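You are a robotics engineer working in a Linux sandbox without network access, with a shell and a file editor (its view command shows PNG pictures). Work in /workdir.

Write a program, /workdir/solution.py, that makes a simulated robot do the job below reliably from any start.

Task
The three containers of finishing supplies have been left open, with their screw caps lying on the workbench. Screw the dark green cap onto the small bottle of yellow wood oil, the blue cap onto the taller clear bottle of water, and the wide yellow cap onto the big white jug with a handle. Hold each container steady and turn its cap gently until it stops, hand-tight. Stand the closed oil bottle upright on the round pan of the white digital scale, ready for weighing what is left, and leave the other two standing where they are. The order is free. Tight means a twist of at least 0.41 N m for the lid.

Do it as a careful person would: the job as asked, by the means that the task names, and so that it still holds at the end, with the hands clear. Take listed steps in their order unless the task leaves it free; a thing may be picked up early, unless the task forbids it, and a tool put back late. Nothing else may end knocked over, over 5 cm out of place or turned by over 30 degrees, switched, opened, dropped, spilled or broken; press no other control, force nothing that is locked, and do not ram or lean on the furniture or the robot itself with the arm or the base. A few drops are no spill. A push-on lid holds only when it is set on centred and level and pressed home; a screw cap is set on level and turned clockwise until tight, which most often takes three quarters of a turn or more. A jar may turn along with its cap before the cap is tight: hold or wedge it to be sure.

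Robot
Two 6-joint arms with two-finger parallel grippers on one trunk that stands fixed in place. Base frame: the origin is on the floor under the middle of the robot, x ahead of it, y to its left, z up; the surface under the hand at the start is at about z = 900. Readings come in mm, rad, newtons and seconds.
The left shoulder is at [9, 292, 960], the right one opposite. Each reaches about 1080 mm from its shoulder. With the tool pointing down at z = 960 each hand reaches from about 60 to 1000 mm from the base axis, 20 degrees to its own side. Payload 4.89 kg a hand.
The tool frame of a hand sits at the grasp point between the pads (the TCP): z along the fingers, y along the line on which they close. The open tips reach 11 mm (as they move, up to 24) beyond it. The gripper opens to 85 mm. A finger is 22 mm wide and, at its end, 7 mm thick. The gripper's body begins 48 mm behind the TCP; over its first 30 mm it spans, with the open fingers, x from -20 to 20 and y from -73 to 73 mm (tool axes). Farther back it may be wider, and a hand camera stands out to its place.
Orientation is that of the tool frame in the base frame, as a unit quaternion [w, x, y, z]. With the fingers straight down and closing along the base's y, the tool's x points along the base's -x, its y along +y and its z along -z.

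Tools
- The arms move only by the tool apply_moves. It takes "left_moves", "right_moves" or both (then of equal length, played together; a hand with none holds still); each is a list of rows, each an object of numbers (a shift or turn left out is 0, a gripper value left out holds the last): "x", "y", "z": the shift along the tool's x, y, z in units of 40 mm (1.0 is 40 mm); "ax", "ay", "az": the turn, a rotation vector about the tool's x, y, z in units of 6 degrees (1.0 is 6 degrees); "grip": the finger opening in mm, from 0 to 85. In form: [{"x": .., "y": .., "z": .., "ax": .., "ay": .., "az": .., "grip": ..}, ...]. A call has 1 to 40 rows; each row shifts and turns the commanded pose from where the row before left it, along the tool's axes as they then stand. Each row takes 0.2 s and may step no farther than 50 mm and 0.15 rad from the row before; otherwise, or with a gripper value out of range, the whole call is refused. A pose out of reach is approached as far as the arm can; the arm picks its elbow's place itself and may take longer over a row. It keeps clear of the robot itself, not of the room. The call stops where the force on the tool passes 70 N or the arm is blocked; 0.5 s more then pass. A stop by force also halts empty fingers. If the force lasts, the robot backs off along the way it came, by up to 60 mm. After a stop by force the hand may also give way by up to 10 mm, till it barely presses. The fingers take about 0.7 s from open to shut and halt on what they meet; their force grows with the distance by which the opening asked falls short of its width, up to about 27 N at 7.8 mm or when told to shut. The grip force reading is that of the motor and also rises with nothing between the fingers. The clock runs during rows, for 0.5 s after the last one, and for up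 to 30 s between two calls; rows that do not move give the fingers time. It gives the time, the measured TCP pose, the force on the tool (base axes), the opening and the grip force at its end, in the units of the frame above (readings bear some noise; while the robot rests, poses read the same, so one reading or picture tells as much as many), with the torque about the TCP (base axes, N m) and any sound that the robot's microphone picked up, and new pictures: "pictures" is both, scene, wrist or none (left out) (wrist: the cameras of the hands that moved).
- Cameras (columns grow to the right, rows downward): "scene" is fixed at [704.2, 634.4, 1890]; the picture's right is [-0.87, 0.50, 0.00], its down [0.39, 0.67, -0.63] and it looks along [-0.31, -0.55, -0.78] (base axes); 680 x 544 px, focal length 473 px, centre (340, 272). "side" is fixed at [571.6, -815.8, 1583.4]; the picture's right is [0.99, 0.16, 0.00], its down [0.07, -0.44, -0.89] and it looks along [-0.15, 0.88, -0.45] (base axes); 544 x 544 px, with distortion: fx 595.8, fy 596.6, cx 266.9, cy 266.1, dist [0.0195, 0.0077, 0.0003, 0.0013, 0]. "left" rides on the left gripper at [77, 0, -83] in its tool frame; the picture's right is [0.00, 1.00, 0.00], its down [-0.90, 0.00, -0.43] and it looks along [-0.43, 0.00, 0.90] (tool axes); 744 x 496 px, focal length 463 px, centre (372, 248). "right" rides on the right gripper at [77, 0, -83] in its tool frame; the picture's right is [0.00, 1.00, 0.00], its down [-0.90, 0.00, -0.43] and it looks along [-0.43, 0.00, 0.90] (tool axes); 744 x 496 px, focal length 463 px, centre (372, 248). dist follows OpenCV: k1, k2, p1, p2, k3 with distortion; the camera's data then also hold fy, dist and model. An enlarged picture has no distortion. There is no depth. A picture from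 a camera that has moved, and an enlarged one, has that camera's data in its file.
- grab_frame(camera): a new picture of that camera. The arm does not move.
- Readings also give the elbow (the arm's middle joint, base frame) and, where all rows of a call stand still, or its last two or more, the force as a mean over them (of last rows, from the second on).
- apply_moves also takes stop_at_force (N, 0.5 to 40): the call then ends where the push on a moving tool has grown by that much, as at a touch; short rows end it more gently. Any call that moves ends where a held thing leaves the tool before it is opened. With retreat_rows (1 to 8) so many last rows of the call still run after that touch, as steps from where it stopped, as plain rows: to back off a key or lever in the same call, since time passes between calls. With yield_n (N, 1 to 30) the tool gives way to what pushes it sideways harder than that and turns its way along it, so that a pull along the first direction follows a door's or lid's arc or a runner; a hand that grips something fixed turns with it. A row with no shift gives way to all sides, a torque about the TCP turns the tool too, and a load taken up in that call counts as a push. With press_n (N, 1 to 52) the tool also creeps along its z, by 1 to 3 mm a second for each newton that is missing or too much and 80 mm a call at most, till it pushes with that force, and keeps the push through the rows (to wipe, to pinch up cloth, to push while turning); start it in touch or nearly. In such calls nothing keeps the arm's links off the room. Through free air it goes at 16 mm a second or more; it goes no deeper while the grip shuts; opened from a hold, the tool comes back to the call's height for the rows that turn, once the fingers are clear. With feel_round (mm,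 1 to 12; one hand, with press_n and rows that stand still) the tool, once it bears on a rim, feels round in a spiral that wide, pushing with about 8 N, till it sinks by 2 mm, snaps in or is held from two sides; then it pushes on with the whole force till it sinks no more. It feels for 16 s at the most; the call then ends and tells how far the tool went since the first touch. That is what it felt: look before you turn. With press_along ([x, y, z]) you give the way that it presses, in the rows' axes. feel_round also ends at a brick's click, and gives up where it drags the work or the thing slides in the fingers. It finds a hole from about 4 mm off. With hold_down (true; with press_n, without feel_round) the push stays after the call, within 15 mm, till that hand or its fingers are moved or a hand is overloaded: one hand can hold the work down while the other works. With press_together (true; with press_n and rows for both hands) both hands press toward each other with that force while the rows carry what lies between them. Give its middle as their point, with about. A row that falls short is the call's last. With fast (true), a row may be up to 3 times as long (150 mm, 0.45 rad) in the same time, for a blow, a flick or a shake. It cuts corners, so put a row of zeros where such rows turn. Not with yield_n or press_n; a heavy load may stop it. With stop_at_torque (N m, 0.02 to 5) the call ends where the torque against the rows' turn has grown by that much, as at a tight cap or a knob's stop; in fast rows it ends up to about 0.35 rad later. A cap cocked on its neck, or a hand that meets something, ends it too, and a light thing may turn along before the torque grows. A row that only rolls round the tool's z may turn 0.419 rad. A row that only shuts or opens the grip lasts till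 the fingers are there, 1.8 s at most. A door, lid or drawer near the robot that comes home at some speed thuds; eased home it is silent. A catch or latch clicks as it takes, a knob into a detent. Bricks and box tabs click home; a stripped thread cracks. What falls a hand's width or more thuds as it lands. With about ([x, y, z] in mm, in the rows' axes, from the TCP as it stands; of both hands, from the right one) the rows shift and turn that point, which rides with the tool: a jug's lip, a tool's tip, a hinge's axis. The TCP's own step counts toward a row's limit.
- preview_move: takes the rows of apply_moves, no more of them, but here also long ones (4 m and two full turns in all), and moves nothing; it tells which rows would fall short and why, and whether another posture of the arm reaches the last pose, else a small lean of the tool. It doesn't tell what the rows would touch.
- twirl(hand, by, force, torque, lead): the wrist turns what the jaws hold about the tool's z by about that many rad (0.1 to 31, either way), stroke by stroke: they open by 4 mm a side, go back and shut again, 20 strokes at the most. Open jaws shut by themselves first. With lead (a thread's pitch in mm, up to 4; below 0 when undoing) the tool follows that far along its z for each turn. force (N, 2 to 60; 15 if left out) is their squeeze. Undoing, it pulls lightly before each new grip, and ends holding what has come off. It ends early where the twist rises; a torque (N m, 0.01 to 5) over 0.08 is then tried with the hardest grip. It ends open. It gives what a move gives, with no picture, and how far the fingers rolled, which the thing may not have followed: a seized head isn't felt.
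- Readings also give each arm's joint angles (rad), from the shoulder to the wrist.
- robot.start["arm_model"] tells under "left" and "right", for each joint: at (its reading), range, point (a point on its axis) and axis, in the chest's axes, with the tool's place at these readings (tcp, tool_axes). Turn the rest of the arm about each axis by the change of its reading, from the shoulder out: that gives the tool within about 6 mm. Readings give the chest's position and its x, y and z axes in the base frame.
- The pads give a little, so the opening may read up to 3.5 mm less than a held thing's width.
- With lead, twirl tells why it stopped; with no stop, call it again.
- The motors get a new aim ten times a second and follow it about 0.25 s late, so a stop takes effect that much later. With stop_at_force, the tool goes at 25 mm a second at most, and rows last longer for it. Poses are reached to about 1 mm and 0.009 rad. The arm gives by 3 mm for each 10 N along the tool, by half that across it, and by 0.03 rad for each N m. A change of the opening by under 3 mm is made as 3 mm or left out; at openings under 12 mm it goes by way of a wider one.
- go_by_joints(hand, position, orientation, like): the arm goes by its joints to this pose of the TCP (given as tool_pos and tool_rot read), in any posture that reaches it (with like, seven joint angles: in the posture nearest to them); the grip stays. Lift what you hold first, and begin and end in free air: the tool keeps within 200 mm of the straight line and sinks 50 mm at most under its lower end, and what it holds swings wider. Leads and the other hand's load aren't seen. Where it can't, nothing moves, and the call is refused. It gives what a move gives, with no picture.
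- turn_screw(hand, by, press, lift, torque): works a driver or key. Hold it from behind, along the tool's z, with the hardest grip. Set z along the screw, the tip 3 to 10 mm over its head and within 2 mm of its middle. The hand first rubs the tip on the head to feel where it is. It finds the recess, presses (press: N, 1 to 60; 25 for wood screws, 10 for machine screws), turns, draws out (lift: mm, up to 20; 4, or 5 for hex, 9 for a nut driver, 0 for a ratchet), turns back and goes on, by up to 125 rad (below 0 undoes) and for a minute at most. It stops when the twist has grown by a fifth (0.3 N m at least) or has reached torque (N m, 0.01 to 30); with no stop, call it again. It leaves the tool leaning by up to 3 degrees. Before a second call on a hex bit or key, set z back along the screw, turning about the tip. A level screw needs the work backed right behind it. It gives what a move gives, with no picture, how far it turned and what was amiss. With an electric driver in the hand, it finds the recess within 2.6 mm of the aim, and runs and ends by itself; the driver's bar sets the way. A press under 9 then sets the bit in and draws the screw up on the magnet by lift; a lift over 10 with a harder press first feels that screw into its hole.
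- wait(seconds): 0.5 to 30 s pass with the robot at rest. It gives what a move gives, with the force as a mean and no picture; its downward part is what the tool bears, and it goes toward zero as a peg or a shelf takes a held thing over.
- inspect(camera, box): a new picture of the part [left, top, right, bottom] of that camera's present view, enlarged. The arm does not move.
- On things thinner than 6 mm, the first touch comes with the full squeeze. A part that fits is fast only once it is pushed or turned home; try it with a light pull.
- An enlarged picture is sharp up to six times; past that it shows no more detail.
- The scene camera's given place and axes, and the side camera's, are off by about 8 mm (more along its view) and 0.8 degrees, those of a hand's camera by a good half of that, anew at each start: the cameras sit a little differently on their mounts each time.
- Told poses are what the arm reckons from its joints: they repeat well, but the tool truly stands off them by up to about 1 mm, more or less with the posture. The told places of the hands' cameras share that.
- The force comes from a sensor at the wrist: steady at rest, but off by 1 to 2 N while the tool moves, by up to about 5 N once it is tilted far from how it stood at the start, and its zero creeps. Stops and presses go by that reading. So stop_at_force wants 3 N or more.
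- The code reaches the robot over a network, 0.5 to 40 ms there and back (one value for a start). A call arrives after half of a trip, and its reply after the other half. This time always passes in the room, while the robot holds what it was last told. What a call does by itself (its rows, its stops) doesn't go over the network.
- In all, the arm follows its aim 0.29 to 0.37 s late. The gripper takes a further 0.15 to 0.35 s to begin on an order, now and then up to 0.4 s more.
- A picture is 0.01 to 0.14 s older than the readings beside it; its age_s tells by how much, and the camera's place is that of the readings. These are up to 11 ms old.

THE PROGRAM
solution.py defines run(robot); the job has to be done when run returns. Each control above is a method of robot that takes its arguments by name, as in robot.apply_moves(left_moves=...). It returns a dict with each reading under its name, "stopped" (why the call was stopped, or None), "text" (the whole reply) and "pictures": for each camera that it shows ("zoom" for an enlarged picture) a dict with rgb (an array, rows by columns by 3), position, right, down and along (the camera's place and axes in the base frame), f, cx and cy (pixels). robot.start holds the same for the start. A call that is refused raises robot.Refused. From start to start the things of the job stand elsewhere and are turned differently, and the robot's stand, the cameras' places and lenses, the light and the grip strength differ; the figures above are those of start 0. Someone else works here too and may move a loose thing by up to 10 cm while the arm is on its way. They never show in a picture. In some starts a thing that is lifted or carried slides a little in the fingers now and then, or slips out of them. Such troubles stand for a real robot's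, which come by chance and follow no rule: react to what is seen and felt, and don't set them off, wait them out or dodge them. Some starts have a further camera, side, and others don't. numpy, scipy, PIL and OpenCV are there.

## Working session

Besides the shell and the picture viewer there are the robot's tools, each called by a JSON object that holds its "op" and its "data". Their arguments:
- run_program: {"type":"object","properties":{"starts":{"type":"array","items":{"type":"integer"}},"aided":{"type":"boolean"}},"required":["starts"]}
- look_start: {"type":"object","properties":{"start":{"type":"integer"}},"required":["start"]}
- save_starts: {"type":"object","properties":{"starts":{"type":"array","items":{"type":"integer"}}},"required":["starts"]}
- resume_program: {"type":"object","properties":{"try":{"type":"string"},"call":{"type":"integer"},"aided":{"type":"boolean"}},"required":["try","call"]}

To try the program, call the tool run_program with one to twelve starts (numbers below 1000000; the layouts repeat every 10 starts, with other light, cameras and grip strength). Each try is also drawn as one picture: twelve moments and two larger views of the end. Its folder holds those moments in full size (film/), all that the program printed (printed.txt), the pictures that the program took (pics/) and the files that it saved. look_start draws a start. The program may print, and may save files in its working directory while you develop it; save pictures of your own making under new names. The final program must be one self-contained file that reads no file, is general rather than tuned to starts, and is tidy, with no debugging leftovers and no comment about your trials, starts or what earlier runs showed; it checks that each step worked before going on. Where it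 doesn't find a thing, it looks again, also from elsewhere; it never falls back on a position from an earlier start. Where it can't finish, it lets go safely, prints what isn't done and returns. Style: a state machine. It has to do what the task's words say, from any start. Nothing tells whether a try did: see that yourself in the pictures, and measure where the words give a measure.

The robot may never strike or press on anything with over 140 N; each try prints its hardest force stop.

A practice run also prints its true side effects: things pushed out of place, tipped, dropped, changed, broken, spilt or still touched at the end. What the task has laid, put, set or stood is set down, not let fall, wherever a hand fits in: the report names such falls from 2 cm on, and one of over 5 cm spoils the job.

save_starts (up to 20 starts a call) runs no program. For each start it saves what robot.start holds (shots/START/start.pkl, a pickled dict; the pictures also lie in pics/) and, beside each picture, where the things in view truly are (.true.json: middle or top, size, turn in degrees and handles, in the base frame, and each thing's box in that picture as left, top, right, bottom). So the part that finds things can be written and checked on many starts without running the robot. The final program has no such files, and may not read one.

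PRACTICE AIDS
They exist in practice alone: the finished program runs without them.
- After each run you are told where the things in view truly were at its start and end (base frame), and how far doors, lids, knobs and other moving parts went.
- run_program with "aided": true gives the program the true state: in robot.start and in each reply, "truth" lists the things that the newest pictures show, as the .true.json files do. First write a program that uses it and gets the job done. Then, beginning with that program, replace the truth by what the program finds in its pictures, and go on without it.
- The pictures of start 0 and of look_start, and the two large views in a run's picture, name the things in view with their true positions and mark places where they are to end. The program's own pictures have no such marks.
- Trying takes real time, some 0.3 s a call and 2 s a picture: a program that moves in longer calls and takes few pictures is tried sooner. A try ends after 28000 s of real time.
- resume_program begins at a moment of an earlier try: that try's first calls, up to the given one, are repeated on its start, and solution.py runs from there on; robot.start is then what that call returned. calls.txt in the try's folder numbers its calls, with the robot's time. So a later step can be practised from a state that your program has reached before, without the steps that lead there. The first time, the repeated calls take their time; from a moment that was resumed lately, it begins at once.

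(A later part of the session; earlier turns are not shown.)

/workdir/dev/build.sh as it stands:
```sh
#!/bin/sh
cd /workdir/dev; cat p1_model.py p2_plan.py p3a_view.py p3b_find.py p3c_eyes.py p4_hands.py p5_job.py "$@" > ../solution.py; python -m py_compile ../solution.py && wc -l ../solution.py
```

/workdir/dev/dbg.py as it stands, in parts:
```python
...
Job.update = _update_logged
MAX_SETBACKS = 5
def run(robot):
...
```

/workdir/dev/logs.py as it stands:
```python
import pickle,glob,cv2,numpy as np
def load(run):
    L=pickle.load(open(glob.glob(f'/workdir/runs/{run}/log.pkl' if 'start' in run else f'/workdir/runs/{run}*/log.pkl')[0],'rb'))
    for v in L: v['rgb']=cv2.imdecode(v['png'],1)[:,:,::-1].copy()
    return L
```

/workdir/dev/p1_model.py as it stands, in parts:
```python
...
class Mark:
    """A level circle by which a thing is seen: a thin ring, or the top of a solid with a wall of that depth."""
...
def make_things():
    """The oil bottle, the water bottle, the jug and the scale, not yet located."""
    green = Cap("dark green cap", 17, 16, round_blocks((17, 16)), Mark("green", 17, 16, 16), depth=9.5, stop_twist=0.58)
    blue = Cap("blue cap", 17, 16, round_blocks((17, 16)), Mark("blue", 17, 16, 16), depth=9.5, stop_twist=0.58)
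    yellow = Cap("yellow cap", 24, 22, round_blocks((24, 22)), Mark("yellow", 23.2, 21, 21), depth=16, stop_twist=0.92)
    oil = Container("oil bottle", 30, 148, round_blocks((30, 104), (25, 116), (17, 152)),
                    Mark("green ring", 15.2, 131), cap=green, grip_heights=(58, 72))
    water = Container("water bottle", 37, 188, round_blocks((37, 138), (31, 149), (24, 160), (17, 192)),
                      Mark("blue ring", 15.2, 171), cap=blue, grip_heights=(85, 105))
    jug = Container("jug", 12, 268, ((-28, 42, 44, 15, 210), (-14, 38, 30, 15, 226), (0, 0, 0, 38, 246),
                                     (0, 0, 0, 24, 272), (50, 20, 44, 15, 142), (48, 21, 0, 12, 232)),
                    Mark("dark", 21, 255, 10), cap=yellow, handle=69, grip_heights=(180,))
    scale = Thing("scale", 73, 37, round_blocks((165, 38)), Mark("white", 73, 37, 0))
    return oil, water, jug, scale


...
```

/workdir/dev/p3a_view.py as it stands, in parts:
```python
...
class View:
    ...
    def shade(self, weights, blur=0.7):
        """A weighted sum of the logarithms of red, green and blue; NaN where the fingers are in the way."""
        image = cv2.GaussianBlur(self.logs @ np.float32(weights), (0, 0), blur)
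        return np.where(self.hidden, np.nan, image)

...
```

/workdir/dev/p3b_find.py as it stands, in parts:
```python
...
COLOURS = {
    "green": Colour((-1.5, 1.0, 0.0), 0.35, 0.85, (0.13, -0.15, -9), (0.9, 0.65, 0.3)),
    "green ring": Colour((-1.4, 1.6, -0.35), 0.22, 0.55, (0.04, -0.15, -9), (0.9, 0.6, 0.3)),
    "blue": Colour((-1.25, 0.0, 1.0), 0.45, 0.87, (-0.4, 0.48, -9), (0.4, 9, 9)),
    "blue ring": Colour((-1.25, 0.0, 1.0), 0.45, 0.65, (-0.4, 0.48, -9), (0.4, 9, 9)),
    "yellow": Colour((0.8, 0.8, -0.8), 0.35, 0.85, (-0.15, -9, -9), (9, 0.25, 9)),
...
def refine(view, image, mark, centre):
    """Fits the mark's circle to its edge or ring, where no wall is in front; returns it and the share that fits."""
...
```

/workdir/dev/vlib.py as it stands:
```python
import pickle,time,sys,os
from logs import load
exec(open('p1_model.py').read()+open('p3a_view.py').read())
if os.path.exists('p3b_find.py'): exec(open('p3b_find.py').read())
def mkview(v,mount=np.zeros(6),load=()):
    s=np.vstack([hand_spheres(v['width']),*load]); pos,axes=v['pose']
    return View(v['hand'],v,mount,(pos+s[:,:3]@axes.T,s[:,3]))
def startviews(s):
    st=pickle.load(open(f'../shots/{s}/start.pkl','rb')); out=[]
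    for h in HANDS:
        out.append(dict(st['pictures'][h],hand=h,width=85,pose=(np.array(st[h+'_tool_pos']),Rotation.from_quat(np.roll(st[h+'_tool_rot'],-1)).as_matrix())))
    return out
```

```bash
cd /workdir/dev; python trk.py 014 015 | cut -c1-200
```

```text
('blue cap', False) 14
   true  (1.0, 0.95, 1.0, '015s36:37', np.float64(1.3), [-0.009999999776482582, 1.350000023841858, -0.4399999976158142])
   true  (1.0, 0.97, 1.0, '014s34:34', np.float64(0.3), [-0.10999999940395355, 0.8500000238418579, 0.07000000029802322])
   true  (1.0, 0.97, 1.0, '015s33:51', np.float64(2.0), [-0.10999999940395355, 0.75, -0.17000000178813934])
   true  (1.0, 0.98, 1.0, '014s30:29', np.float64(0.5), [0.029999999329447746, 1.3799999952316284, -0.5199999809265137])
   false (0.22, 0.19, 1.0, '014s34:35', np.float64(32.3), [0.019999999552965164, 0.019999999552965164, -0.5699999928474426])
   false (0.29, 0.13, 1.0, '015s32:52', np.float64(21.7), [-0.25, 0.3100000023841858, -0.5600000023841858])
('dark green cap', False) 20
   true  (0.81, 0.96, 1.0, '015s33:38', np.float64(4.8), [0.30000001192092896, 0.3799999952316284, -0.6899999976158142])
   true  (1.0, 0.87, 1.0, '015s36:22', np.float64(2.9), [0.3499999940395355, 0.38999998569488525, -0.6499999761581421])
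   true  (1.0, 0.88, 1.0, '014s34:19', np.float64(2.0), [0.4000000059604645, 0.41999998688697815, -1.159999966621399])
   true  (1.0, 0.91, 1.0, '014s34:20', np.float64(0.1), [0.4300000071525574, 0.4300000071525574, -1.059999942779541])
   false (0.51, 0.33, 1.0, '015s33:24', np.float64(12.9), [0.3499999940395355, 0.20999999344348907, -1.059999942779541])
   false (0.52, 0.19, 1.0, '015s36:23', np.float64(30.2), [0.009999999776482582, -0.05999999865889549, -1.3200000524520874])
('jug', False) 23
   true  (0.42, 0.71, 0.51, '015s35:48', np.float64(0.4), [0.019999999552965164, 0.25999999046325684, -0.5])
   true  (0.5, 0.72, 0.53, '014s30:50', np.float64(0.2), [0.05999999865889549, 0.36000001430511475, -0.4000000059604645])
   true  (0.46, 0.82, 0.62, '015s33:63', np.float64(0.9), [0.05999999865889549, 0.36000001430511475, -0.20999999344348907])
   true  (0.61, 0.81, 0.52, '015s35:50', np.float64(0.1), [0.009999999776482582, 0.30000001192092896, -0.4699999988079071])
   false (0.4, 0.46, 0.42, '015s32:64', np.float64(48.3), [0.46000000834465027, -0.5299999713897705, -0.10999999940395355])
   false (0.4, 0.42, 0.43, '015s32:63', np.float64(38.1), [0.07000000029802322, 0.10999999940395355, -0.3499999940395355])
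('jug', True) 14
   true  (0.83, 0.82, 1.0, '015s31:44', np.float64(1.9), [0.7900000214576721, -1.0299999713897705, -0.5600000023841858])
   true  (0.96, 0.71, 1.0, '015s33:66', np.float64(2.2), [1.1100000143051147, -1.2699999809265137, -0.38999998569488525])
   true  (0.86, 0.85, 1.0, '015s35:52', np.float64(0.3), [0.7900000214576721, -0.9399999976158142, -0.5099999904632568])
   true  (0.93, 0.84, 1.0, '014s34:49', np.float64(0.7), [0.8500000238418579, -0.9599999785423279, -0.4000000059604645])
   false (0.64, 0.35, 1.0, '014s34:48', np.float64(26.4), [-0.05000000074505806, 0.0, -0.05000000074505806])
   false (0.47, 0.36, 1.0, '015s32:66', np.float64(39.5), [0.0, 0.0, 0.3499999940395355])
('oil bottle', False) 30
   true  (0.5, 0.71, 1.0, '014s30:20', np.float64(0.5), [0.3199999928474426, 0.3199999928474426, -1.2899999618530273])
   true  (0.56, 0.82, 1.0, '015s31:20', np.float64(1.1), [0.4300000071525574, 0.3400000035762787, -1.5499999523162842])
   true  (0.59, 0.83, 1.0, '015s33:21', np.float64(0.9), [0.20000000298023224, 0.25, -0.44999998807907104])
   true  (0.59, 0.83, 1.0, '015s36:26', np.float64(1.1), [0.4099999964237213, 0.38999998569488525, -1.0199999809265137])
   false (0.28, 0.22, 1.0, '015s36:26', np.float64(56.5), [0.07999999821186066, 0.3400000035762787, -1.6299999952316284])
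   false (0.13, 0.22, 1.0, '015s35:26', np.float64(28.8), [-0.03999999910593033, -0.10000000149011612, -0.10999999940395355])
('oil bottle', True) 21
   true  (0.53, 0.97, 1.0, '015s36:32', np.float64(4.6), [0.5, 0.4000000059604645, -0.8299999833106995])
   true  (0.74, 0.72, 1.0, '015s36:27', np.float64(1.4), [0.3799999952316284, 0.38999998569488525, -1.0])
   true  (0.86, 0.81, 1.0, '015s31:26', np.float64(2.0), [0.5299999713897705, 0.3700000047683716, -0.6499999761581421])
   true  (0.96, 0.74, 1.0, '014s30:25', np.float64(4.7), [0.5799999833106995, 0.4099999964237213, -0.7799999713897705])
   false (0.66, 0.45, 1.0, '015s36:28', np.float64(24.8), [-0.009999999776482582, 0.2199999988079071, -0.5400000214576721])
   false (0.6, 0.42, 1.0, '015s36:27', np.float64(18.2), [0.05000000074505806, 0.3499999940395355, -1.2400000095367432])
('scale', False) 5
   true  (0.39, 0.25, 1.0, '015s35:32', np.float64(2.1), [0.009999999776482582, 0.2800000011920929, 0.5400000214576721])
   true  (0.36, 0.33, 1.0, '015s33:48', np.float64(4.8), [0.6499999761581421, 0.41999998688697815, -0.7200000286102295])
   true  (0.36, 0.33, 1.0, '015s36:33', np.float64(1.6), [0.03999999910593033, 0.30000001192092896, 0.3400000035762787])
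   true  (0.41, 0.32, 1.0, '014s30:26', np.float64(3.7), [0.03999999910593033, 0.3400000035762787, 0.41999998688697815])
   false (0.27, 0.22, 1.0, '014s30:26', np.float64(42.7), [0.03999999910593033, 0.3199999928474426, 0.4099999964237213])
   false (0.22, 0.21, 1.0, '014s34:30', np.float64(66.3), [0.05000000074505806, 0.3199999928474426, 0.5099999904632568])
('water bottle', False) 21
   true  (0.8, 0.89, 1.0, '015s35:40', np.float64(0.2), [-0.15000000596046448, 0.75, -0.8799999952316284])
   true  (0.85, 0.93, 1.0, '015s35:39', np.float64(0.1), [-0.14000000059604645, 0.7099999785423279, -0.8100000023841858])
   true  (0.87, 0.93, 1.0, '015s35:38', np.float64(1.0), [-0.15000000596046448, 0.7300000190734863, -0.7400000095367432])
   true  (1.0, 0.86, 1.0, '015s36:41', np.float64(0.2), [-0.20000000298023224, 0.9300000071525574, -0.05999999865889549])
   false (0.12, 0.33, 1.0, '014s30:33', np.float64(23.4), [0.07999999821186066, 0.3199999928474426, -0.4099999964237213])
   false (0.14, 0.21, 1.0, '015s35:40', np.float64(16.8), [0.05000000074505806, 0.3400000035762787, -0.550000011920929])
('water bottle', True) 14
   true  (0.96, 0.91, 1.0, '015s31:35', np.float64(1.1), [-0.03999999910593033, 1.1200000047683716, -0.7099999785423279])
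   true  (1.0, 0.93, 1.0, '014s30:34', np.float64(0.7), [0.05999999865889549, 1.4199999570846558, -0.5400000214576721])
   true  (1.0, 0.95, 1.0, '015s31:36', np.float64(0.9), [0.10999999940395355, 1.4299999475479126, -1.2599999904632568])
   true  (0.98, 0.97, 1.0, '015s36:42', np.float64(0.9), [-0.07000000029802322, 1.1699999570846558, -0.5099999904632568])
   false (0.53, 0.46, 1.0, '015s32:56', np.float64(13.6), [-0.05000000074505806, 1.2200000286102295, -0.9800000190734863])
   false (0.39, 0.46, 1.0, '015s32:56', np.float64(24.7), [-0.05000000074505806, 0.20999999344348907, -0.47999998927116394])
('yellow cap', False) 18
   true  (0.88, 0.89, 1.0, '015s31:40', np.float64(0.2), [0.6399999856948853, -0.7300000190734863, -0.3700000047683716])
   true  (1.0, 0.89, 1.0, '014s34:44', np.float64(0.2), [0.8899999856948853, -0.9399999976158142, -0.550000011920929])
   true  (1.0, 0.9, 1.0, '015s35:47', np.float64(0.4), [0.8600000143051147, -0.9599999785423279, -0.5400000214576721])
   true  (1.0, 0.91, 1.0, '015s32:60', np.float64(2.8), [0.9200000166893005, -0.9700000286102295, -0.23999999463558197])
   false (0.49, 0.21, 1.0, '014s34:44', np.float64(23.1), [0.10000000149011612, -0.11999999731779099, 0.019999999552965164])
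   false (0.35, 0.27, 1.0, '015s31:39', np.float64(45.9), [-0.029999999329447746, -0.03999999910593033, 0.10000000149011612])
```

```bash
cd /workdir/dev; cat > captune.py <<'E'
from reg import *
V={}
for run in [os.path.basename(d) for d in sorted(glob.glob('../runs/01[3-9]*')) if os.path.exists(d+'/log.pkl')]:
    L=load(run)
    for i,v in enumerate(L):
        if 'mount' not in v or 'look_over' in v['where'] or 'take_bottle' in v['where']: continue
        for n,r in v['found'].items():
            if r is None: continue
            m,foot=v['marks'][n]
            if m[0] not in('green','blue','yellow'): continue
            lids=[t for t in v['truth'] if t['name']=='lid' and np.linalg.norm(np.array(t['centre'][:2])-r[0])<8]
            if lids: V.setdefault(m[0],[]).append((mkview(v,v['mount']),np.array([*lids[0]['centre'][:2],lids[0]['foot_top_z'][0]]),'cap' in n))
for col,R,H in (('green',17,16),('blue',17,16),('yellow',23.2,21)):
    ims=[view.shade(COLOURS[col].weights) for view,_,_ in V[col]]
    for dr,dh in ((0,0),(-.4,0),(0,-1),(-.4,-.5),(-.4,-1),(-.8,0),(-.8,-.5),(-.8,-1),(.3,-1.5)):
        m=Mark(col,R+dr,H+dh,H+dh); E=[]
        for (view,p,bench),im in zip(V[col],ims):
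            c,f=refine(view,im,m,p+[0,0,m.height]); d=(p-view.place)[:2]; d/=np.linalg.norm(d); e=(c-p)[:2]; E.append([e@d,np.cross(d,e),f,bench])
        E=np.array(E); print(col,m.radius,m.height,'bench',E[E[:,3]==1].mean(0)[:3].round(2),'neck',E[E[:,3]==0].mean(0)[:3].round(2),'sd',E.std(0)[:2].round(2))
E
python captune.py
```

```text
green 17 16 bench [-1.46 -0.72  0.95] neck [-0.66 -0.47  0.93] sd [0.8  0.95]
green 16.6 16 bench [-0.98 -0.74  0.97] neck [-0.21 -0.47  0.95] sd [0.79 0.96]
green 17 15 bench [-0.76 -0.73  0.95] neck [ 0.02 -0.47  0.94] sd [0.78 0.97]
green 16.6 15.5 bench [-0.63 -0.75  0.97] neck [ 0.13 -0.47  0.95] sd [0.78 0.96]
green 16.6 15 bench [-0.29 -0.76  0.97] neck [ 0.48 -0.48  0.95] sd [0.78 0.97]
green 16.2 16 bench [-0.5  -0.77  0.98] neck [ 0.26 -0.48  0.94] sd [0.8  0.97]
green 16.2 15.5 bench [-0.15 -0.78  0.98] neck [ 0.61 -0.48  0.94] sd [0.79 0.98]
green 16.2 15 bench [ 0.21 -0.78  0.97] neck [ 0.95 -0.48  0.94] sd [0.78 0.97]
green 17.3 14.5 bench [-0.77 -0.73  0.94] neck [ 0.01 -0.45  0.91] sd [0.79 0.97]
blue 17 16 bench [-1.07 -0.69  0.98] neck [-0.75 -0.42  0.97] sd [0.82 0.98]
blue 16.6 16 bench [-0.61 -0.69  0.99] neck [-0.3  -0.45  0.96] sd [0.83 0.99]
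blue 17 15 bench [-0.38 -0.7   0.98] neck [-0.08 -0.42  0.98] sd [0.82 0.99]
blue 16.6 15.5 bench [-0.26 -0.7   0.98] neck [ 0.03 -0.46  0.96] sd [0.83 0.99]
blue 16.6 15 bench [ 0.09 -0.7   0.98] neck [ 0.37 -0.49  0.94] sd [0.84 0.98]
blue 16.2 16 bench [-0.1  -0.7   0.96] neck [ 0.16 -0.53  0.92] sd [0.83 0.98]
blue 16.2 15.5 bench [ 0.25 -0.7   0.95] neck [ 0.5  -0.54  0.91] sd [0.83 0.99]
blue 16.2 15 bench [ 0.6  -0.7   0.95] neck [ 0.84 -0.56  0.91] sd [0.83 0.99]
blue 17.3 14.5 bench [-0.38 -0.7   0.98] neck [-0.09 -0.39  0.97] sd [0.83 0.99]
yellow 23.2 21 bench [-0.44 -0.26  0.94] neck [-1.56  0.1   0.87] sd [1.03 0.96]
yellow 22.8 21 bench [ 0.05 -0.25  0.93] neck [-1.11  0.14  0.92] sd [1.04 0.94]
yellow 23.2 20 bench [ 0.33 -0.24  0.94] neck [-0.79  0.11  0.91] sd [1.03 0.96]
yellow 22.8 20.5 bench [ 0.43 -0.24  0.92] neck [-0.72  0.15  0.93] sd [1.04 0.94]
yellow 22.8 20 bench [ 0.81 -0.24  0.91] neck [-0.33  0.16  0.93] sd [1.04 0.95]
yellow 22.4 21 bench [ 0.53 -0.24  0.9 ] neck [-0.63  0.16  0.92] sd [1.04 0.94]
yellow 22.4 20.5 bench [ 0.91 -0.24  0.9 ] neck [-0.23  0.15  0.93] sd [1.03 0.93]
yellow 22.4 20 bench [ 1.29 -0.25  0.89] neck [0.17 0.16 0.93] sd [1.03 0.93]
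yellow 23.5 19.5 bench [ 0.35 -0.26  0.94] neck [-0.74  0.1   0.87] sd [1.03 0.97]
```

```bash
cd /workdir/dev; sed -i 's/Mark("green", 17, 16, 16)/Mark("green", 16.6, 15.5, 15.5)/; s/Mark("blue", 17, 16, 16)/Mark("blue", 16.6, 15.5, 15.5)/; s/Mark("yellow", 23.2, 21, 21)/Mark("yellow", 22.8, 20.5, 20.5)/' p1_model.py; grep -n 'Mark("' p1_model.py; sed -i 's/^MAX_SETBACKS = 5/MAX_SETBACKS = 8/' dbg.py; ./build.sh dbg.py
```

```text
101:    green = Cap("dark green cap", 17, 16, round_blocks((17, 16)), Mark("green", 16.6, 15.5, 15.5), depth=9.5, stop_twist=0.58)
102:    blue = Cap("blue cap", 17, 16, round_blocks((17, 16)), Mark("blue", 16.6, 15.5, 15.5), depth=9.5, stop_twist=0.58)
103:    yellow = Cap("yellow cap", 24, 22, round_blocks((24, 22)), Mark("yellow", 22.8, 20.5, 20.5), depth=16, stop_twist=0.92)
105:                    Mark("green ring", 15.2, 131), cap=green, grip_heights=(58, 72))
107:                      Mark("blue ring", 15.2, 171), cap=blue, grip_heights=(85, 105))
110:                    Mark("dark", 21, 255, 10), cap=yellow, handle=69, grip_heights=(180,))
111:    scale = Thing("scale", 73, 37, round_blocks((165, 38)), Mark("white", 73, 37, 0))
1653 ../solution.py
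```

{"op": "run_program", "data": {"starts": [37,38,39,40,41,42,43,44,45,46,47,48], "aided": true}}

```text
start 37: the program ran to its end; ended at 539 s after 352 calls; force stops 0; side effects: none; picture: runs/016_start37/film.png
truly, at the start (base frame, mm): bottle of wood oil middle [610.0, 127.0, 974.0], turned 16.0 degrees; bottle of clean water middle [534.0, -153.0, 994.0], turned 102.0 degrees; deionised water jug middle [501.0, -361.0, 1034.0], turned 58.0 degrees; scale pan top [782.0, 291.0, 937.0], turned -90.0 degrees; lid middle [300.0, -200.0, 911.0], turned -90.0 degrees; lid middle [300.0, 50.0, 908.0], turned -90.0 degrees; lid middle [330.0, 270.0, 908.0], turned -90.0 degrees
truly, at the end (base frame, mm): bottle of wood oil middle [783.0, 292.0, 1012.0], turned 14.0 degrees; bottle of clean water middle [534.0, -153.0, 994.0], turned 102.0 degrees; deionised water jug middle [500.0, -361.0, 1034.0], turned 57.0 degrees; scale pan top [782.0, 291.0, 937.0], turned -90.0 degrees; lid middle [500.0, -361.0, 1160.0], turned 34.0 degrees; lid middle [534.0, -153.0, 1083.0], turned 30.0 degrees
truly, parts that move: blue scale tare button slides from 0 (shut) to 2 (open) mm: -0 at the start, -0 to -0 on the way, -0 at the end; pink scale power button slides from 0 (shut) to 2 (open) mm: -0 at the start, -0 to -0 on the way, -0 at the end
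The dark green cap is on the oil bottle, at 0.88 N m.
The blue cap is on the water bottle, at 0.70 N m.
The yellow cap is on the jug, at 1.05 N m.
Done: all three caps are tight and the oil bottle stands on the scale.
cpu 22 s, real 965 s, 47 pictures, 305 moves, clock 539

start 38: the program ran to its end; ended at 664 s after 408 calls; force stops 0; side effects: none; picture: runs/016_start38/film.png
truly, at the start (base frame, mm): bottle of wood oil middle [496.0, 68.0, 974.0], turned 57.0 degrees; bottle of clean water middle [605.0, 85.0, 994.0], turned 135.0 degrees; deionised water jug middle [580.0, -242.0, 1034.0], turned 113.0 degrees; scale pan top [831.0, 292.0, 937.0], turned -90.0 degrees; lid middle [350.0, 50.0, 908.0], turned -90.0 degrees; lid middle [380.0, 270.0, 908.0], turned -90.0 degrees
truly, at the end (base frame, mm): bottle of wood oil middle [832.0, 293.0, 1012.0], turned 110.0 degrees; bottle of clean water middle [606.0, 86.0, 994.0], turned 136.0 degrees; deionised water jug middle [580.0, -242.0, 1034.0], turned 111.0 degrees; scale pan top [831.0, 292.0, 937.0], turned -90.0 degrees; lid middle [580.0, -242.0, 1160.0], turned 48.0 degrees
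truly, parts that move: blue scale tare button slides from 0 (shut) to 2 (open) mm: -0 at the start, -0 to -0 on the way, -0 at the end; pink scale power button slides from 0 (shut) to 2 (open) mm: -0 at the start, -0 to -0 on the way, -0 at the end
Setback in tighten: the oil bottle is not to be seen
Setback in let_go: the oil bottle is not to be seen
The blue cap is on the water bottle, at 0.63 N m.
The yellow cap is on the jug, at 1.07 N m.
Done: all three caps are tight and the oil bottle stands on the scale.
cpu 42 s, real 1145 s, 54 pictures, 354 moves, clock 664

start 39: the program ran to its end; ended at 579 s after 374 calls; force stops 0; side effects: none; picture: runs/016_start39/film.png
truly, at the start (base frame, mm): bottle of wood oil middle [633.0, 139.0, 974.0], turned -169.0 degrees; bottle of clean water middle [462.0, -38.0, 994.0], turned -40.0 degrees; deionised water jug middle [539.0, -267.0, 1034.0], turned -102.0 degrees; scale pan top [882.0, 291.0, 937.0], turned -90.0 degrees; lid middle [400.0, -200.0, 911.0], turned -90.0 degrees; lid middle [400.0, 50.0, 908.0], turned -90.0 degrees; lid middle [430.0, 270.0, 908.0], turned -90.0 degrees
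truly, at the end (base frame, mm): bottle of wood oil middle [879.0, 293.0, 1012.0], turned -84.0 degrees; bottle of clean water middle [460.0, -38.0, 994.0], turned -43.0 degrees; deionised water jug middle [538.0, -267.0, 1034.0], turned -103.0 degrees; scale pan top [882.0, 291.0, 937.0], turned -90.0 degrees; lid middle [538.0, -267.0, 1160.0], turned 47.0 degrees; lid middle [460.0, -38.0, 1083.0], turned -17.0 degrees
truly, parts that move: blue scale tare button slides from 0 (shut) to 2 (open) mm: -0 at the start, -0 to -0 on the way, -0 at the end; pink scale power button slides from 0 (shut) to 2 (open) mm: -0 at the start, -0 to -0 on the way, -0 at the end
The dark green cap is on the oil bottle, at 0.75 N m.
The blue cap is on the water bottle, at 0.60 N m.
The yellow cap is on the jug, at 0.99 N m.
Done: all three caps are tight and the oil bottle stands on the scale.
cpu 20 s, real 949 s, 50 pictures, 324 moves, clock 579

start 40: the program ran to its end; ended at 567 s after 366 calls; force stops 0; side effects: none; picture: runs/016_start40/film.png
truly, at the start (base frame, mm): bottle of wood oil middle [439.0, 78.0, 974.0], turned 128.0 degrees; bottle of clean water middle [426.0, -52.0, 994.0], turned -126.0 degrees; deionised water jug middle [477.0, -200.0, 1034.0], turned 176.0 degrees; scale pan top [781.0, 292.0, 937.0], turned -90.0 degrees; lid middle [330.0, 270.0, 908.0], turned -90.0 degrees; lid middle [300.0, 50.0, 908.0], turned -90.0 degrees
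truly, at the end (base frame, mm): bottle of wood oil middle [782.0, 295.0, 1012.0], turned 41.0 degrees; bottle of clean water middle [424.0, -54.0, 994.0], turned -132.0 degrees; deionised water jug middle [477.0, -200.0, 1034.0], turned 176.0 degrees; scale pan top [781.0, 292.0, 937.0], turned -90.0 degrees; lid middle [477.0, -200.0, 1160.0], turned 55.0 degrees; lid middle [424.0, -54.0, 1083.0], turned 9.0 degrees
truly, parts that move: blue scale tare button slides from 0 (shut) to 2 (open) mm: -0 at the start, -0 to -0 on the way, -0 at the end; pink scale power button slides from 0 (shut) to 2 (open) mm: -0 at the start, -0 to -0 on the way, -0 at the end
The dark green cap is on the oil bottle, at 0.61 N m.
The blue cap is on the water bottle, at 0.58 N m.
The yellow cap is on the jug, at 1.04 N m.
Done: all three caps are tight and the oil bottle stands on the scale.
cpu 21 s, real 1009 s, 47 pictures, 319 moves, clock 567

start 41: the program ran to its end; ended at 522 s after 351 calls; force stops 0; side effects: none; picture: runs/016_start41/film.png
truly, at the start (base frame, mm): bottle of wood oil middle [353.0, 191.0, 974.0], turned 97.0 degrees; bottle of clean water middle [475.0, 116.0, 994.0], turned 102.0 degrees; deionised water jug middle [508.0, -83.0, 1034.0], turned -149.0 degrees; scale pan top [832.0, 341.0, 937.0], turned -90.0 degrees; lid middle [350.0, -150.0, 911.0], turned -90.0 degrees
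truly, at the end (base frame, mm): bottle of wood oil middle [829.0, 338.0, 1012.0], turned -34.0 degrees; bottle of clean water middle [475.0, 116.0, 994.0], turned 102.0 degrees; deionised water jug middle [508.0, -83.0, 1034.0], turned -150.0 degrees; scale pan top [832.0, 341.0, 937.0], turned -90.0 degrees; lid middle [508.0, -83.0, 1160.0], turned 37.0 degrees; lid middle [475.0, 116.0, 1083.0], turned 41.0 degrees
truly, parts that move: blue scale tare button slides from 0 (shut) to 2 (open) mm: -0 at the start, -0 to -0 on the way, -0 at the end; pink scale power button slides from 0 (shut) to 2 (open) mm: -0 at the start, -0 to -0 on the way, -0 at the end
The dark green cap is on the oil bottle, at 0.76 N m.
The blue cap is on the water bottle, at 0.67 N m.
The yellow cap is on the jug, at 1.32 N m.
Done: all three caps are tight and the oil bottle stands on the scale.
cpu 19 s, real 887 s, 45 pictures, 306 moves, clock 522

start 42: the program ran to its end; ended at 580 s after 369 calls; force stops 0; side effects: none; picture: runs/016_start42/film.png
truly, at the start (base frame, mm): bottle of wood oil middle [540.0, 230.0, 974.0], turned -98.0 degrees; bottle of clean water middle [668.0, 22.0, 994.0], turned 43.0 degrees; deionised water jug middle [663.0, -377.0, 1034.0], turned 51.0 degrees; scale pan top [832.0, 291.0, 937.0], turned -90.0 degrees; lid middle [350.0, -200.0, 911.0], turned -90.0 degrees; lid middle [380.0, 270.0, 908.0], turned -90.0 degrees; lid middle [350.0, 50.0, 908.0], turned -90.0 degrees
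truly, at the end (base frame, mm): bottle of wood oil middle [832.0, 290.0, 1012.0], turned 131.0 degrees; bottle of clean water middle [667.0, 22.0, 994.0], turned 43.0 degrees; deionised water jug middle [662.0, -377.0, 1034.0], turned 50.0 degrees; scale pan top [832.0, 291.0, 937.0], turned -90.0 degrees; lid middle [662.0, -377.0, 1160.0], turned 36.0 degrees
truly, parts that move: blue scale tare button slides from 0 (shut) to 2 (open) mm: -0 at the start, -0 to -0 on the way, -0 at the end; pink scale power button slides from 0 (shut) to 2 (open) mm: -0 at the start, -0 to -0 on the way, -0 at the end
The dark green cap is on the oil bottle, at 0.63 N m.
The blue cap is on the water bottle, at 0.72 N m.
The yellow cap is on the jug, at 1.26 N m.
Done: all three caps are tight and the oil bottle stands on the scale.
cpu 27 s, real 971 s, 49 pictures, 320 moves, clock 580

start 43: the program ran to its end; ended at 591 s after 403 calls; force stops 0; side effects: none; picture: runs/016_start43/film.png
truly, at the start (base frame, mm): bottle of wood oil middle [612.0, 231.0, 974.0], turned 119.0 degrees; bottle of clean water middle [399.0, 132.0, 994.0], turned -70.0 degrees; deionised water jug middle [521.0, -404.0, 1034.0], turned -168.0 degrees; scale pan top [882.0, 291.0, 937.0], turned -90.0 degrees; lid middle [400.0, -200.0, 911.0], turned -90.0 degrees; lid middle [400.0, 50.0, 908.0], turned -90.0 degrees; lid middle [430.0, 270.0, 908.0], turned -90.0 degrees
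truly, at the end (base frame, mm): bottle of wood oil middle [884.0, 290.0, 1012.0], turned 90.0 degrees; bottle of clean water middle [399.0, 133.0, 994.0], turned -70.0 degrees; deionised water jug middle [521.0, -404.0, 1034.0], turned -168.0 degrees; scale pan top [882.0, 291.0, 937.0], turned -90.0 degrees; lid middle [521.0, -404.0, 1160.0], turned 30.0 degrees; lid middle [399.0, 133.0, 1083.0], turned 52.0 degrees
truly, parts that move: blue scale tare button slides from 0 (shut) to 2 (open) mm: -0 at the start, -0 to -0 on the way, -0 at the end; pink scale power button slides from 0 (shut) to 2 (open) mm: -0 at the start, -0 to -0 on the way, -0 at the end
Setback in fetch_cap: the left hand did not get through: stopped in row 6 (left hand): the held thing left the tool; the commanded pose is now the measured one
The dark green cap is on the oil bottle, at 0.64 N m.
The blue cap is on the water bottle, at 0.63 N m.
The yellow cap is on the jug, at 0.95 N m.
Done: all three caps are tight and the oil bottle stands on the scale.
cpu 22 s, real 1032 s, 55 pictures, 348 moves, clock 591

start 44: the program ran to its end; ended at 544 s after 372 calls; force stops 0; side effects: none; picture: runs/016_start44/film.png
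truly, at the start (base frame, mm): bottle of wood oil middle [423.0, 120.0, 974.0], turned -78.0 degrees; bottle of clean water middle [504.0, -68.0, 994.0], turned -20.0 degrees; deionised water jug middle [467.0, -396.0, 1034.0], turned -104.0 degrees; scale pan top [831.0, 292.0, 937.0], turned -90.0 degrees
truly, at the end (base frame, mm): bottle of wood oil middle [831.0, 292.0, 1012.0], turned -168.0 degrees; bottle of clean water middle [504.0, -68.0, 994.0], turned -20.0 degrees; deionised water jug middle [467.0, -396.0, 1034.0], turned -105.0 degrees; scale pan top [831.0, 292.0, 937.0], turned -90.0 degrees; lid middle [467.0, -396.0, 1160.0], turned 31.0 degrees; lid middle [504.0, -68.0, 1083.0], turned 24.0 degrees
truly, parts that move: blue scale tare button slides from 0 (shut) to 2 (open) mm: -0 at the start, -0 to -0 on the way, -0 at the end; pink scale power button slides from 0 (shut) to 2 (open) mm: -0 at the start, -0 to -0 on the way, -0 at the end
The dark green cap is on the oil bottle, at 0.73 N m.
The blue cap is on the water bottle, at 0.88 N m.
The yellow cap is on the jug, at 1.12 N m.
Done: all three caps are tight and the oil bottle stands on the scale.
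cpu 20 s, real 931 s, 49 pictures, 323 moves, clock 544

start 45: the program ran to its end; ended at 637 s after 459 calls; force stops 0; side effects: none; picture: runs/016_start45/film.png
truly, at the start (base frame, mm): bottle of wood oil middle [614.0, 328.0, 974.0], turned -3.0 degrees; bottle of clean water middle [565.0, 103.0, 994.0], turned 38.0 degrees; deionised water jug middle [527.0, -344.0, 1034.0], turned -22.0 degrees; scale pan top [881.0, 342.0, 937.0], turned -90.0 degrees; lid middle [400.0, -150.0, 911.0], turned -90.0 degrees; lid middle [400.0, 100.0, 908.0], turned -90.0 degrees; lid middle [430.0, 320.0, 908.0], turned -90.0 degrees
truly, at the end (base frame, mm): bottle of wood oil middle [880.0, 340.0, 1012.0], turned -53.0 degrees; bottle of clean water middle [564.0, 103.0, 994.0], turned 35.0 degrees; deionised water jug middle [527.0, -344.0, 1034.0], turned -22.0 degrees; scale pan top [881.0, 342.0, 937.0], turned -90.0 degrees; lid middle [527.0, -344.0, 1160.0], turned -7.0 degrees; lid middle [564.0, 103.0, 1083.0], turned 35.0 degrees
truly, parts that move: pink scale power button slides from 0 (shut) to 2 (open) mm: -0 at the start, -0 to -0 on the way, -0 at the end; blue scale tare button slides from 0 (shut) to 2 (open) mm: -0 at the start, -0 to -0 on the way, -0 at the end
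Setback in steady_container: the left arm did not get through: stopped in row 6 (left hand): the held thing left the tool; the commanded pose is now the measured one
The dark green cap is on the oil bottle, at 0.60 N m.
The blue cap is on the water bottle, at 0.59 N m.
The yellow cap is on the jug, at 0.94 N m.
Done: all three caps are tight and the oil bottle stands on the scale.
cpu 25 s, real 1091 s, 62 pictures, 397 moves, clock 637

start 46: the program ran to its end; ended at 574 s after 375 calls; force stops 0; side effects: none; picture: runs/016_start46/film.png
truly, at the start (base frame, mm): bottle of wood oil middle [590.0, 164.0, 974.0], turned -17.0 degrees; bottle of clean water middle [626.0, -103.0, 994.0], turned -174.0 degrees; deionised water jug middle [565.0, -378.0, 1034.0], turned -166.0 degrees; scale pan top [882.0, 341.0, 937.0], turned -90.0 degrees; lid middle [400.0, -150.0, 911.0], turned -90.0 degrees; lid middle [400.0, 100.0, 908.0], turned -90.0 degrees
truly, at the end (base frame, mm): bottle of wood oil middle [881.0, 342.0, 1012.0], turned -146.0 degrees; bottle of clean water middle [626.0, -105.0, 994.0], turned -175.0 degrees; deionised water jug middle [565.0, -378.0, 1034.0], turned -166.0 degrees; scale pan top [882.0, 341.0, 937.0], turned -90.0 degrees; lid middle [565.0, -378.0, 1160.0], turned 34.0 degrees
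truly, parts that move: blue scale tare button slides from 0 (shut) to 2 (open) mm: -0 at the start, -0 to -0 on the way, -0 at the end; pink scale power button slides from 0 (shut) to 2 (open) mm: -0 at the start, -0 to -0 on the way, -0 at the end
The dark green cap is on the oil bottle, at 0.62 N m.
The blue cap is on the water bottle, at 0.62 N m.
The yellow cap is on the jug, at 1.00 N m.
Done: all three caps are tight and the oil bottle stands on the scale.
cpu 20 s, real 994 s, 50 pictures, 325 moves, clock 574

start 47: the program ran to its end; ended at 546 s after 357 calls; force stops 0; side effects: none; picture: runs/016_start47/film.png
truly, at the start (base frame, mm): bottle of wood oil middle [610.0, 127.0, 974.0], turned 16.0 degrees; bottle of clean water middle [534.0, -153.0, 994.0], turned 102.0 degrees; deionised water jug middle [501.0, -361.0, 1034.0], turned 58.0 degrees; scale pan top [782.0, 291.0, 937.0], turned -90.0 degrees; lid middle [300.0, 50.0, 908.0], turned -90.0 degrees; lid middle [330.0, 270.0, 908.0], turned -90.0 degrees; lid middle [300.0, -200.0, 911.0], turned -90.0 degrees
truly, at the end (base frame, mm): bottle of wood oil middle [782.0, 290.0, 1012.0], turned 15.0 degrees; bottle of clean water middle [533.0, -152.0, 994.0], turned 101.0 degrees; deionised water jug middle [500.0, -361.0, 1034.0], turned 57.0 degrees; scale pan top [782.0, 291.0, 937.0], turned -90.0 degrees; lid middle [500.0, -361.0, 1160.0], turned 34.0 degrees; lid middle [533.0, -152.0, 1083.0], turned 30.0 degrees
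truly, parts that move: blue scale tare button slides from 0 (shut) to 2 (open) mm: -0 at the start, -0 to -0 on the way, -0 at the end; pink scale power button slides from 0 (shut) to 2 (open) mm: -0 at the start, -0 to -0 on the way, -0 at the end
The dark green cap is on the oil bottle, at 0.64 N m.
The blue cap is on the water bottle, at 0.70 N m.
The yellow cap is on the jug, at 1.01 N m.
Done: all three caps are tight and the oil bottle stands on the scale.
cpu 22 s, real 934 s, 47 pictures, 310 moves, clock 546

start 48: the program ran to its end; ended at 609 s after 383 calls; force stops 0; side effects: none; picture: runs/016_start48/film.png
truly, at the start (base frame, mm): bottle of wood oil middle [496.0, 68.0, 974.0], turned 57.0 degrees; bottle of clean water middle [605.0, 85.0, 994.0], turned 135.0 degrees; deionised water jug middle [580.0, -242.0, 1034.0], turned 113.0 degrees; scale pan top [832.0, 291.0, 937.0], turned -90.0 degrees; lid middle [350.0, -200.0, 911.0], turned -90.0 degrees
truly, at the end (base frame, mm): bottle of wood oil middle [831.0, 293.0, 1012.0], turned 84.0 degrees; bottle of clean water middle [604.0, 83.0, 994.0], turned 125.0 degrees; deionised water jug middle [579.0, -242.0, 1034.0], turned 111.0 degrees; scale pan top [832.0, 291.0, 937.0], turned -90.0 degrees; lid middle [579.0, -242.0, 1160.0], turned 49.0 degrees
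truly, parts that move: blue scale tare button slides from 0 (shut) to 2 (open) mm: -0 at the start, -0 to -0 on the way, -0 at the end; pink scale power button slides from 0 (shut) to 2 (open) mm: -0 at the start, -0 to -0 on the way, -0 at the end
The dark green cap is on the oil bottle, at 0.64 N m.
The blue cap is on the water bottle, at 0.59 N m.
The yellow cap is on the jug, at 0.95 N m.
Done: all three caps are tight and the oil bottle stands on the scale.
cpu 38 s, real 1085 s, 47 pictures, 336 moves, clock 609
```

```bash
cd /workdir/dev; grep -il crack ../runs/01[4-6]*/trace.txt ../runs/01[4-6]*/calls.txt; grep -ho "'sound[^}]*\|heard[^}]*\|thud[^}]*" ../runs/01[4-6]*/trace.txt | sort | uniq -c | head; python ev.py 016_start38 14 36; python ev.py 016_start43 14 26;  python ev.py 016_start45 14 62; python - <<'E'
from logs import *
L=load('016_start47'); print(L[-1]['truth']); print(L[-3]['truth'])
E
```

```text
      1 thud {'heard': 'thud', 'stopped in row 6 (left hand)': 'the held thing left the tool; the commanded pose is now the measured one'
14 r [350, -242, 1000] survey 
15 r [350, -242, 999] survey 
16 l [331, 130, 1350] look_over sca(-1.3,-1.5) oil(-0.4,0.3) wat(-0.4,0.2) -jug greC?[379, 269] bluC(-0.4,-0.2) yelC?[350, -201]
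17 r [520, -330, 1350] look_over jug(0.7,0.2)y-1
18 r [379, 270, 1000] fetch_cap greC(0.5,-0.7)
19 r [380, 270, 954] fetch_cap greC(0.4,-0.5)
20 r [513, 85, 1126] ready_hold oil(1.1,-0.1)
21 r [514, 86, 1126] ready_hold oil(1.1,-0.2)
22 r [513, 86, 1126] set_cap oil(1.0,0.2)
23 r [499, 68, 1092] tighten -oil
24 l [590, 230, 1350] look_over sca(0.0,-0.5) -oil wat(-0.5,0.3) -jug bluC?[350, 51] yelC?[349, -200]
25 r [521, -131, 1350] look_over oil(-0.2,-0.9) jug(1.0,0.2)y1
26 l [496, 67, 1149] ready_hold oil(-0.5,0.9)
27 l [496, 67, 1149] ready_hold oil(-0.5,0.9)
28 l [496, 69, 1092] tighten oil(-0.1,-1.0)
29 l [496, 67, 1132] let_go -oil
30 l [590, 230, 1351] look_over sca(-0.0,-0.2) -oil wat(-0.5,0.6) -jug bluC?[350, 51] yelC?[349, -200]
31 r [521, -130, 1350] look_over oil(-0.0,-1.7) jug(1.3,-0.2)y0
32 l [427, 79, 1037] ready_hold oil(-1.0,0.4)
33 l [612, 269, 1021] carry_bottle sca(-3.1,-0.6)
34 l [590, 230, 1350] look_over sca(0.1,-0.4) oil(0.2,0.2) wat(-0.6,0.2) -jug bluC?[350, 51] yelC?[349, -201]
35 r [520, -331, 1350] look_over jug(0.6,0.3)y-1
14 r [401, -205, 1000] survey 
15 l [421, 130, 1350] look_over sca(1.7,0.1) oil(2.1,0.2) wat(1.8,0.3) -jug greC?[432, 270] bluC(1.9,-0.1) yelC?[402, -201]
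16 r [520, -329, 1350] look_over jug(2.5,-1.4)y-1
17 l [432, 270, 1001] fetch_cap greC(0.6,0.2)
18 l [431, 270, 954] fetch_cap greC(0.4,0.6)
19 l [421, 130, 1350] look_over sca(1.6,0.1) oil(1.9,0.3) wat(1.7,0.5) -jug greC?[418, 297] bluC(1.9,0.1) yelC?[401, -200]
20 r [520, -331, 1350] look_over jug(1.9,-1.5)y-2
21 l [418, 297, 1000] fetch_cap greC(0.4,0.9)
22 l [417, 297, 954] fetch_cap greC(0.3,1.0)
23 l [637, 225, 1127] ready_hold oil(1.4,0.8)
24 l [638, 224, 1126] ready_hold oil(1.5,0.8)
25 l [638, 224, 1126] set_cap oil(1.1,1.0)
14 l [650, 410, 1350] look_over -jug
15 r [420, -410, 1350] look_over jug(-1.7,0.4)y2
16 l [398, 297, 1000] survey 
17 l [398, 297, 1000] survey 
18 l [397, 296, 1000] survey 
19 r [397, -143, 1000] survey 
20 r [398, -144, 1000] survey 
21 r [398, -143, 1000] survey 
22 l [420, 130, 1351] look_over sca(-1.1,-1.8) oil(-0.6,-0.9) wat(-1.0,-1.1) -jug greC?[429, 319] bluC(-1.0,-1.3) yelC?[399, -152]
23 r [519, -330, 1350] look_over jug(-1.9,0.3)y0
24 l [428, 318, 1000] fetch_cap greC(-1.0,-1.2)
25 l [429, 319, 954] fetch_cap greC(-1.3,-1.1)
26 l [421, 130, 1350] look_over sca(-1.5,-2.1) oil(-1.0,-1.1) wat(-1.3,-1.1) -jug greC?[436, 269] bluC(-1.3,-1.3) yelC?[399, -152]
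27 r [520, -330, 1349] look_over jug(-1.6,0.2)y-1
28 l [436, 270, 1000] fetch_cap greC(-1.0,-1.2)
29 l [436, 270, 953] fetch_cap greC(-0.7,-1.1)
30 l [635, 340, 1126] ready_hold oil(-0.9,-1.0)
31 l [635, 339, 1126] ready_hold oil(-0.9,-1.1)
32 l [634, 339, 1126] set_cap oil(-0.7,-1.4)
33 l [613, 327, 1092] tighten oil(-0.6,-1.3)
34 l [613, 327, 1133] let_go oil(-0.9,-0.7)
35 l [420, 230, 1349] look_over sca(-1.2,-1.9) oil(-1.4,-1.3) wat(-0.9,-1.2) -jug bluC?[399, 98] -yelC
36 r [330, -330, 1350] look_over -jug yelC?[398, -149]
37 r [520, -330, 1350] look_over jug(-1.5,1.0)y0
38 l [657, 272, 1038] ready_hold oil(-0.8,0.3)
39 l [695, 222, 1021] carry_bottle -sca
40 l [420, 130, 1350] look_over -sca -oil wat(-0.8,-1.2) -jug bluC(-0.8,-1.5) yelC?[399, -152]
41 l [651, 329, 1351] look_over sca(-0.6,-1.5) oil(-0.0,-1.5) -jug
42 r [520, -331, 1349] look_over jug(-1.7,0.6)y0
43 r [399, 99, 1000] fetch_cap bluC(-1.4,0.3)
44 r [399, 100, 953] fetch_cap bluC(-1.3,0.5)
45 r [582, 120, 1166] ready_hold wat(-1.4,0.6)
46 r [582, 120, 1166] ready_hold wat(-1.4,0.6)
47 r [582, 120, 1166] set_cap wat(-1.3,0.9)
48 r [563, 104, 1132] tighten wat(-0.9,1.2)
49 r [564, 104, 1174] let_go wat(-1.6,0.1)
50 r [330, -330, 1351] look_over -sca -oil -wat -jug yelC?[398, -149]
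51 l [589, 330, 1351] look_over sca(-0.6,-1.2) oil(0.3,-1.2) wat(-1.6,-1.4) -jug
52 r [520, -330, 1350] look_over jug(-1.7,1.1)y0
53 r [398, -149, 1000] fetch_cap yelC(-1.3,0.7)
54 r [398, -149, 960] fetch_cap yelC(-1.4,0.7)
55 r [549, -337, 1249] ready_hold jug(-1.2,0.6)y0
56 r [549, -337, 1249] ready_hold jug(-1.3,0.5)y2
57 r [549, -337, 1249] set_cap jug(-1.3,0.5)y1
58 r [525, -343, 1206] tighten jug(-1.3,0.7)y1
59 r [526, -344, 1246] let_go jug(-1.8,0.2)y1
60 l [589, 330, 1350] look_over sca(-0.6,-1.3) oil(0.5,-1.2) wat(-1.5,-1.4) -jug
61 r [520, -331, 1350] look_over jug(-1.6,0.2)y1
[{'name': 'bottle of wood oil', 'centre': [782.0, 290.0, 1012.0], 'size': [60.0, 60.0, 148.0], 'yaw': 15.0, 'tilt': 0, 'foot_top_z': [938.0, 1086.0]}, {'name': 'bottle of clean water', 'centre': [533.0, -152.0, 994.0], 'size': [74.0, 74.0, 188.0], 'yaw': 101.0, 'tilt': 0, 'foot_top_z': [900.0, 1088.0]}, {'name': 'deionised water jug', 'centre': [500.0, -361.0, 1034.0], 'size': [170.0, 118.0, 268.0], 'yaw': 57.0, 'tilt': 0, 'foot_top_z': [900.0, 1168.0], 'handles': [[538.0, -303.0, 1071.0]]}, {'name': 'scale pan', 'top': [782.0, 291.0, 937.0], 'size': [100.0, 100.0], 'yaw': -90.0}, {'name': 'lid', 'centre': [500.0, -361.0, 1160.0], 'size': [48.0, 48.0, 22.0], 'yaw': 34.0, 'tilt': 0, 'foot_top_z': [1149.0, 1171.0]}, {'name': 'lid', 'centre': [782.0, 290.0, 1081.0], 'size': [34.0, 34.0, 16.0], 'yaw': -32.0, 'tilt': 0, 'foot_top_z': [1073.0, 1089.0]}, {'name': 'lid', 'centre': [533.0, -152.0, 1083.0], 'size': [34.0, 34.0, 16.0], 'yaw': 30.0, 'tilt': 0, 'foot_top_z': [1075.0, 1091.0]}, {'name': 'pink scale power button', 'centre': [660.0, 314.0, 929.0], 'handles': [[660.0, 314.0, 930.0]], 'moves': 'slides', 'axis': [0.0, 0.0, -1.0], 'now': -0.0, 'shut_open': [0.0, 2.0]}, {'name': 'blue scale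 tare button', 'centre': [651.0, 288.0, 929.0], 'handles': [[651.0, 288.0, 930.0]], 'moves': 'slides', 'axis': [0.0, 0.0, -1.0], 'now': -0.0, 'shut_open': [0.0, 2.0]}, {'name': 'white digital scale', 'centre': [741.0, 306.0, 919.0], 'size': [162.0, 251.0, 38.0], 'yaw': -110.0, 'tilt': 0, 'foot_top_z': [900.0, 938.0]}]
[{'name': 'bottle of wood oil', 'centre': [782.0, 290.0, 1012.0], 'size': [60.0, 60.0, 148.0], 'yaw': 15.0, 'tilt': 0, 'foot_top_z': [938.0, 1086.0]}, {'name': 'bottle of clean water', 'centre': [533.0, -152.0, 994.0], 'size': [74.0, 74.0, 188.0], 'yaw': 101.0, 'tilt': 0, 'foot_top_z': [900.0, 1088.0]}, {'name': 'deionised water jug', 'centre': [500.0, -361.0, 1034.0], 'size': [170.0, 118.0, 268.0], 'yaw': 57.0, 'tilt': 0, 'foot_top_z': [900.0, 1168.0], 'handles': [[538.0, -303.0, 1071.0]]}, {'name': 'scale pan', 'top': [782.0, 291.0, 937.0], 'size': [100.0, 100.0], 'yaw': -90.0}, {'name': 'lid', 'centre': [500.0, -361.0, 1160.0], 'size': [48.0, 48.0, 22.0], 'yaw': 34.0, 'tilt': 0, 'foot_top_z': [1149.0, 1171.0]}, {'name': 'lid', 'centre': [533.0, -152.0, 1083.0], 'size': [34.0, 34.0, 16.0], 'yaw': 30.0, 'tilt': 0, 'foot_top_z': [1075.0, 1091.0]}, {'name': 'green resin and wood plaque', 'centre': [780.0, -174.0, 907.0], 'size': [110.0, 197.0, 14.0], 'yaw': -90.0, 'tilt': 0, 'foot_top_z': [900.0, 914.0]}, {'name': 'clear plastic water cup', 'centre': [778.0, -395.0, 936.0], 'size': [78.0, 78.0, 71.0], 'yaw': -90.0, 'tilt': 0, 'foot_top_z': [900.0, 971.0]}, {'name': 'narrow twelve-hundred-grit sandpaper strip', 'centre': [813.0, -305.0, 903.0], 'corners': [[852.0, -306.0, 902.0], [856.0, -287.0, 903.0], [763.0, -300.0, 902.0], [781.0, -328.0, 901.0]], 'top_z': 904.0, 'own_corners': [[763.0, -300.0, 902.0], [781.0, -328.0, 901.0], [852.0, -306.0, 902.0], [856.0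, -287.0, 903.0]], 'lies_open': 1.0}, {'name': 'grey four-hundred-grit sandpaper', 'centre': [817.0, -293.0, 900.0], 'corners': [[866.0, -252.0, 900.0], [776.0, -238.0, 900.0], [775.0, -332.0, 900.0], [851.0, -354.0, 900.0]], 'top_z': 900.0, 'own_corners': [[776.0, -238.0, 900.0], [775.0, -332.0, 900.0], [851.0, -354.0, 900.0], [866.0, -252.0, 900.0]], 'lies_open': 1.0}, {'name': 'black fifteen-hundred-grit sandpaper', 'centre': [824.0, -277.0, 901.0], 'corners': [[885.0, -329.0, 901.0], [879.0, -231.0, 901.0], [769.0, -239.0, 901.0], [764.0, -307.0, 901.0]], 'top_z': 901.0, 'own_corners': [[769.0, -239.0, 901.0], [764.0, -307.0, 901.0], [885.0, -329.0, 901.0], [879.0, -231.0, 901.0]], 'lies_open': 1.0}, {'name': 'dark blue thousand-grit sandpaper', 'centre': [828.0, -267.0, 902.0], 'corners': [[896.0, -234.0, 904.0], [795.0, -240.0, 902.0], [759.0, -299.0, 902.0], [859.0, -305.0, 902.0]], 'top_z': 904.0, 'own_corners': [[795.0, -240.0, 902.0], [759.0, -299.0, 902.0], [859.0, -305.0, 902.0], [896.0, -234.0, 904.0]], 'lies_open': 1.0}, {'name': 'olive sandpaper scrap', 'centre': [665.0, -533.0, 901.0], 'corners': [[683.0, -548.0, 901.0], [655.0, -507.0, 902.0], [651.0, -515.0, 902.0], [672.0, -562.0, 901.0]], 'top_z': 902.0, 'own_corners': [[655.0, -507.0, 902.0], [672.0, -562.0, 901.0], [683.0, -548.0, 901.0], [683.0, -548.0, 901.0]], 'lies_open': 1.0}, {'name': 'dark slate three-twenty-grit sandpaper', 'centre': [634.0, -551.0, 901.0], 'corners': [[681.0, -580.0, 901.0], [658.0, -503.0, 902.0], [588.0, -517.0, 902.0], [609.0, -603.0, 900.0]], 'top_z': 902.0, 'own_corners': [[588.0, -517.0, 902.0], [609.0, -603.0, 900.0], [681.0, -580.0, 901.0], [658.0, -503.0, 902.0]], 'lies_open': 1.0}, {'name': 'worn teal two-forty-grit sandpaper', 'centre': [661.0, -549.0, 900.0], 'corners':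 [[709.0, -581.0, 900.0], [679.0, -497.0, 900.0], [608.0, -517.0, 900.0], [641.0, -602.0, 900.0]], 'top_z': 900.0, 'own_corners': [[608.0, -517.0, 900.0], [641.0, -602.0, 900.0], [709.0, -581.0, 900.0], [679.0, -497.0, 900.0]], 'lies_open': 1.0}, {'name': 'light green six-hundred-grit sandpaper', 'centre': [654.0, -593.0, 902.0], 'corners': [[735.0, -613.0, 901.0], [679.0, -531.0, 904.0], [576.0, -575.0, 905.0], [634.0, -659.0, 900.0]], 'top_z': 906.0, 'own_corners': [[576.0, -575.0, 905.0], [634.0, -659.0, 900.0], [735.0, -613.0, 901.0], [679.0, -531.0, 904.0]], 'lies_open': 1.0}]
```

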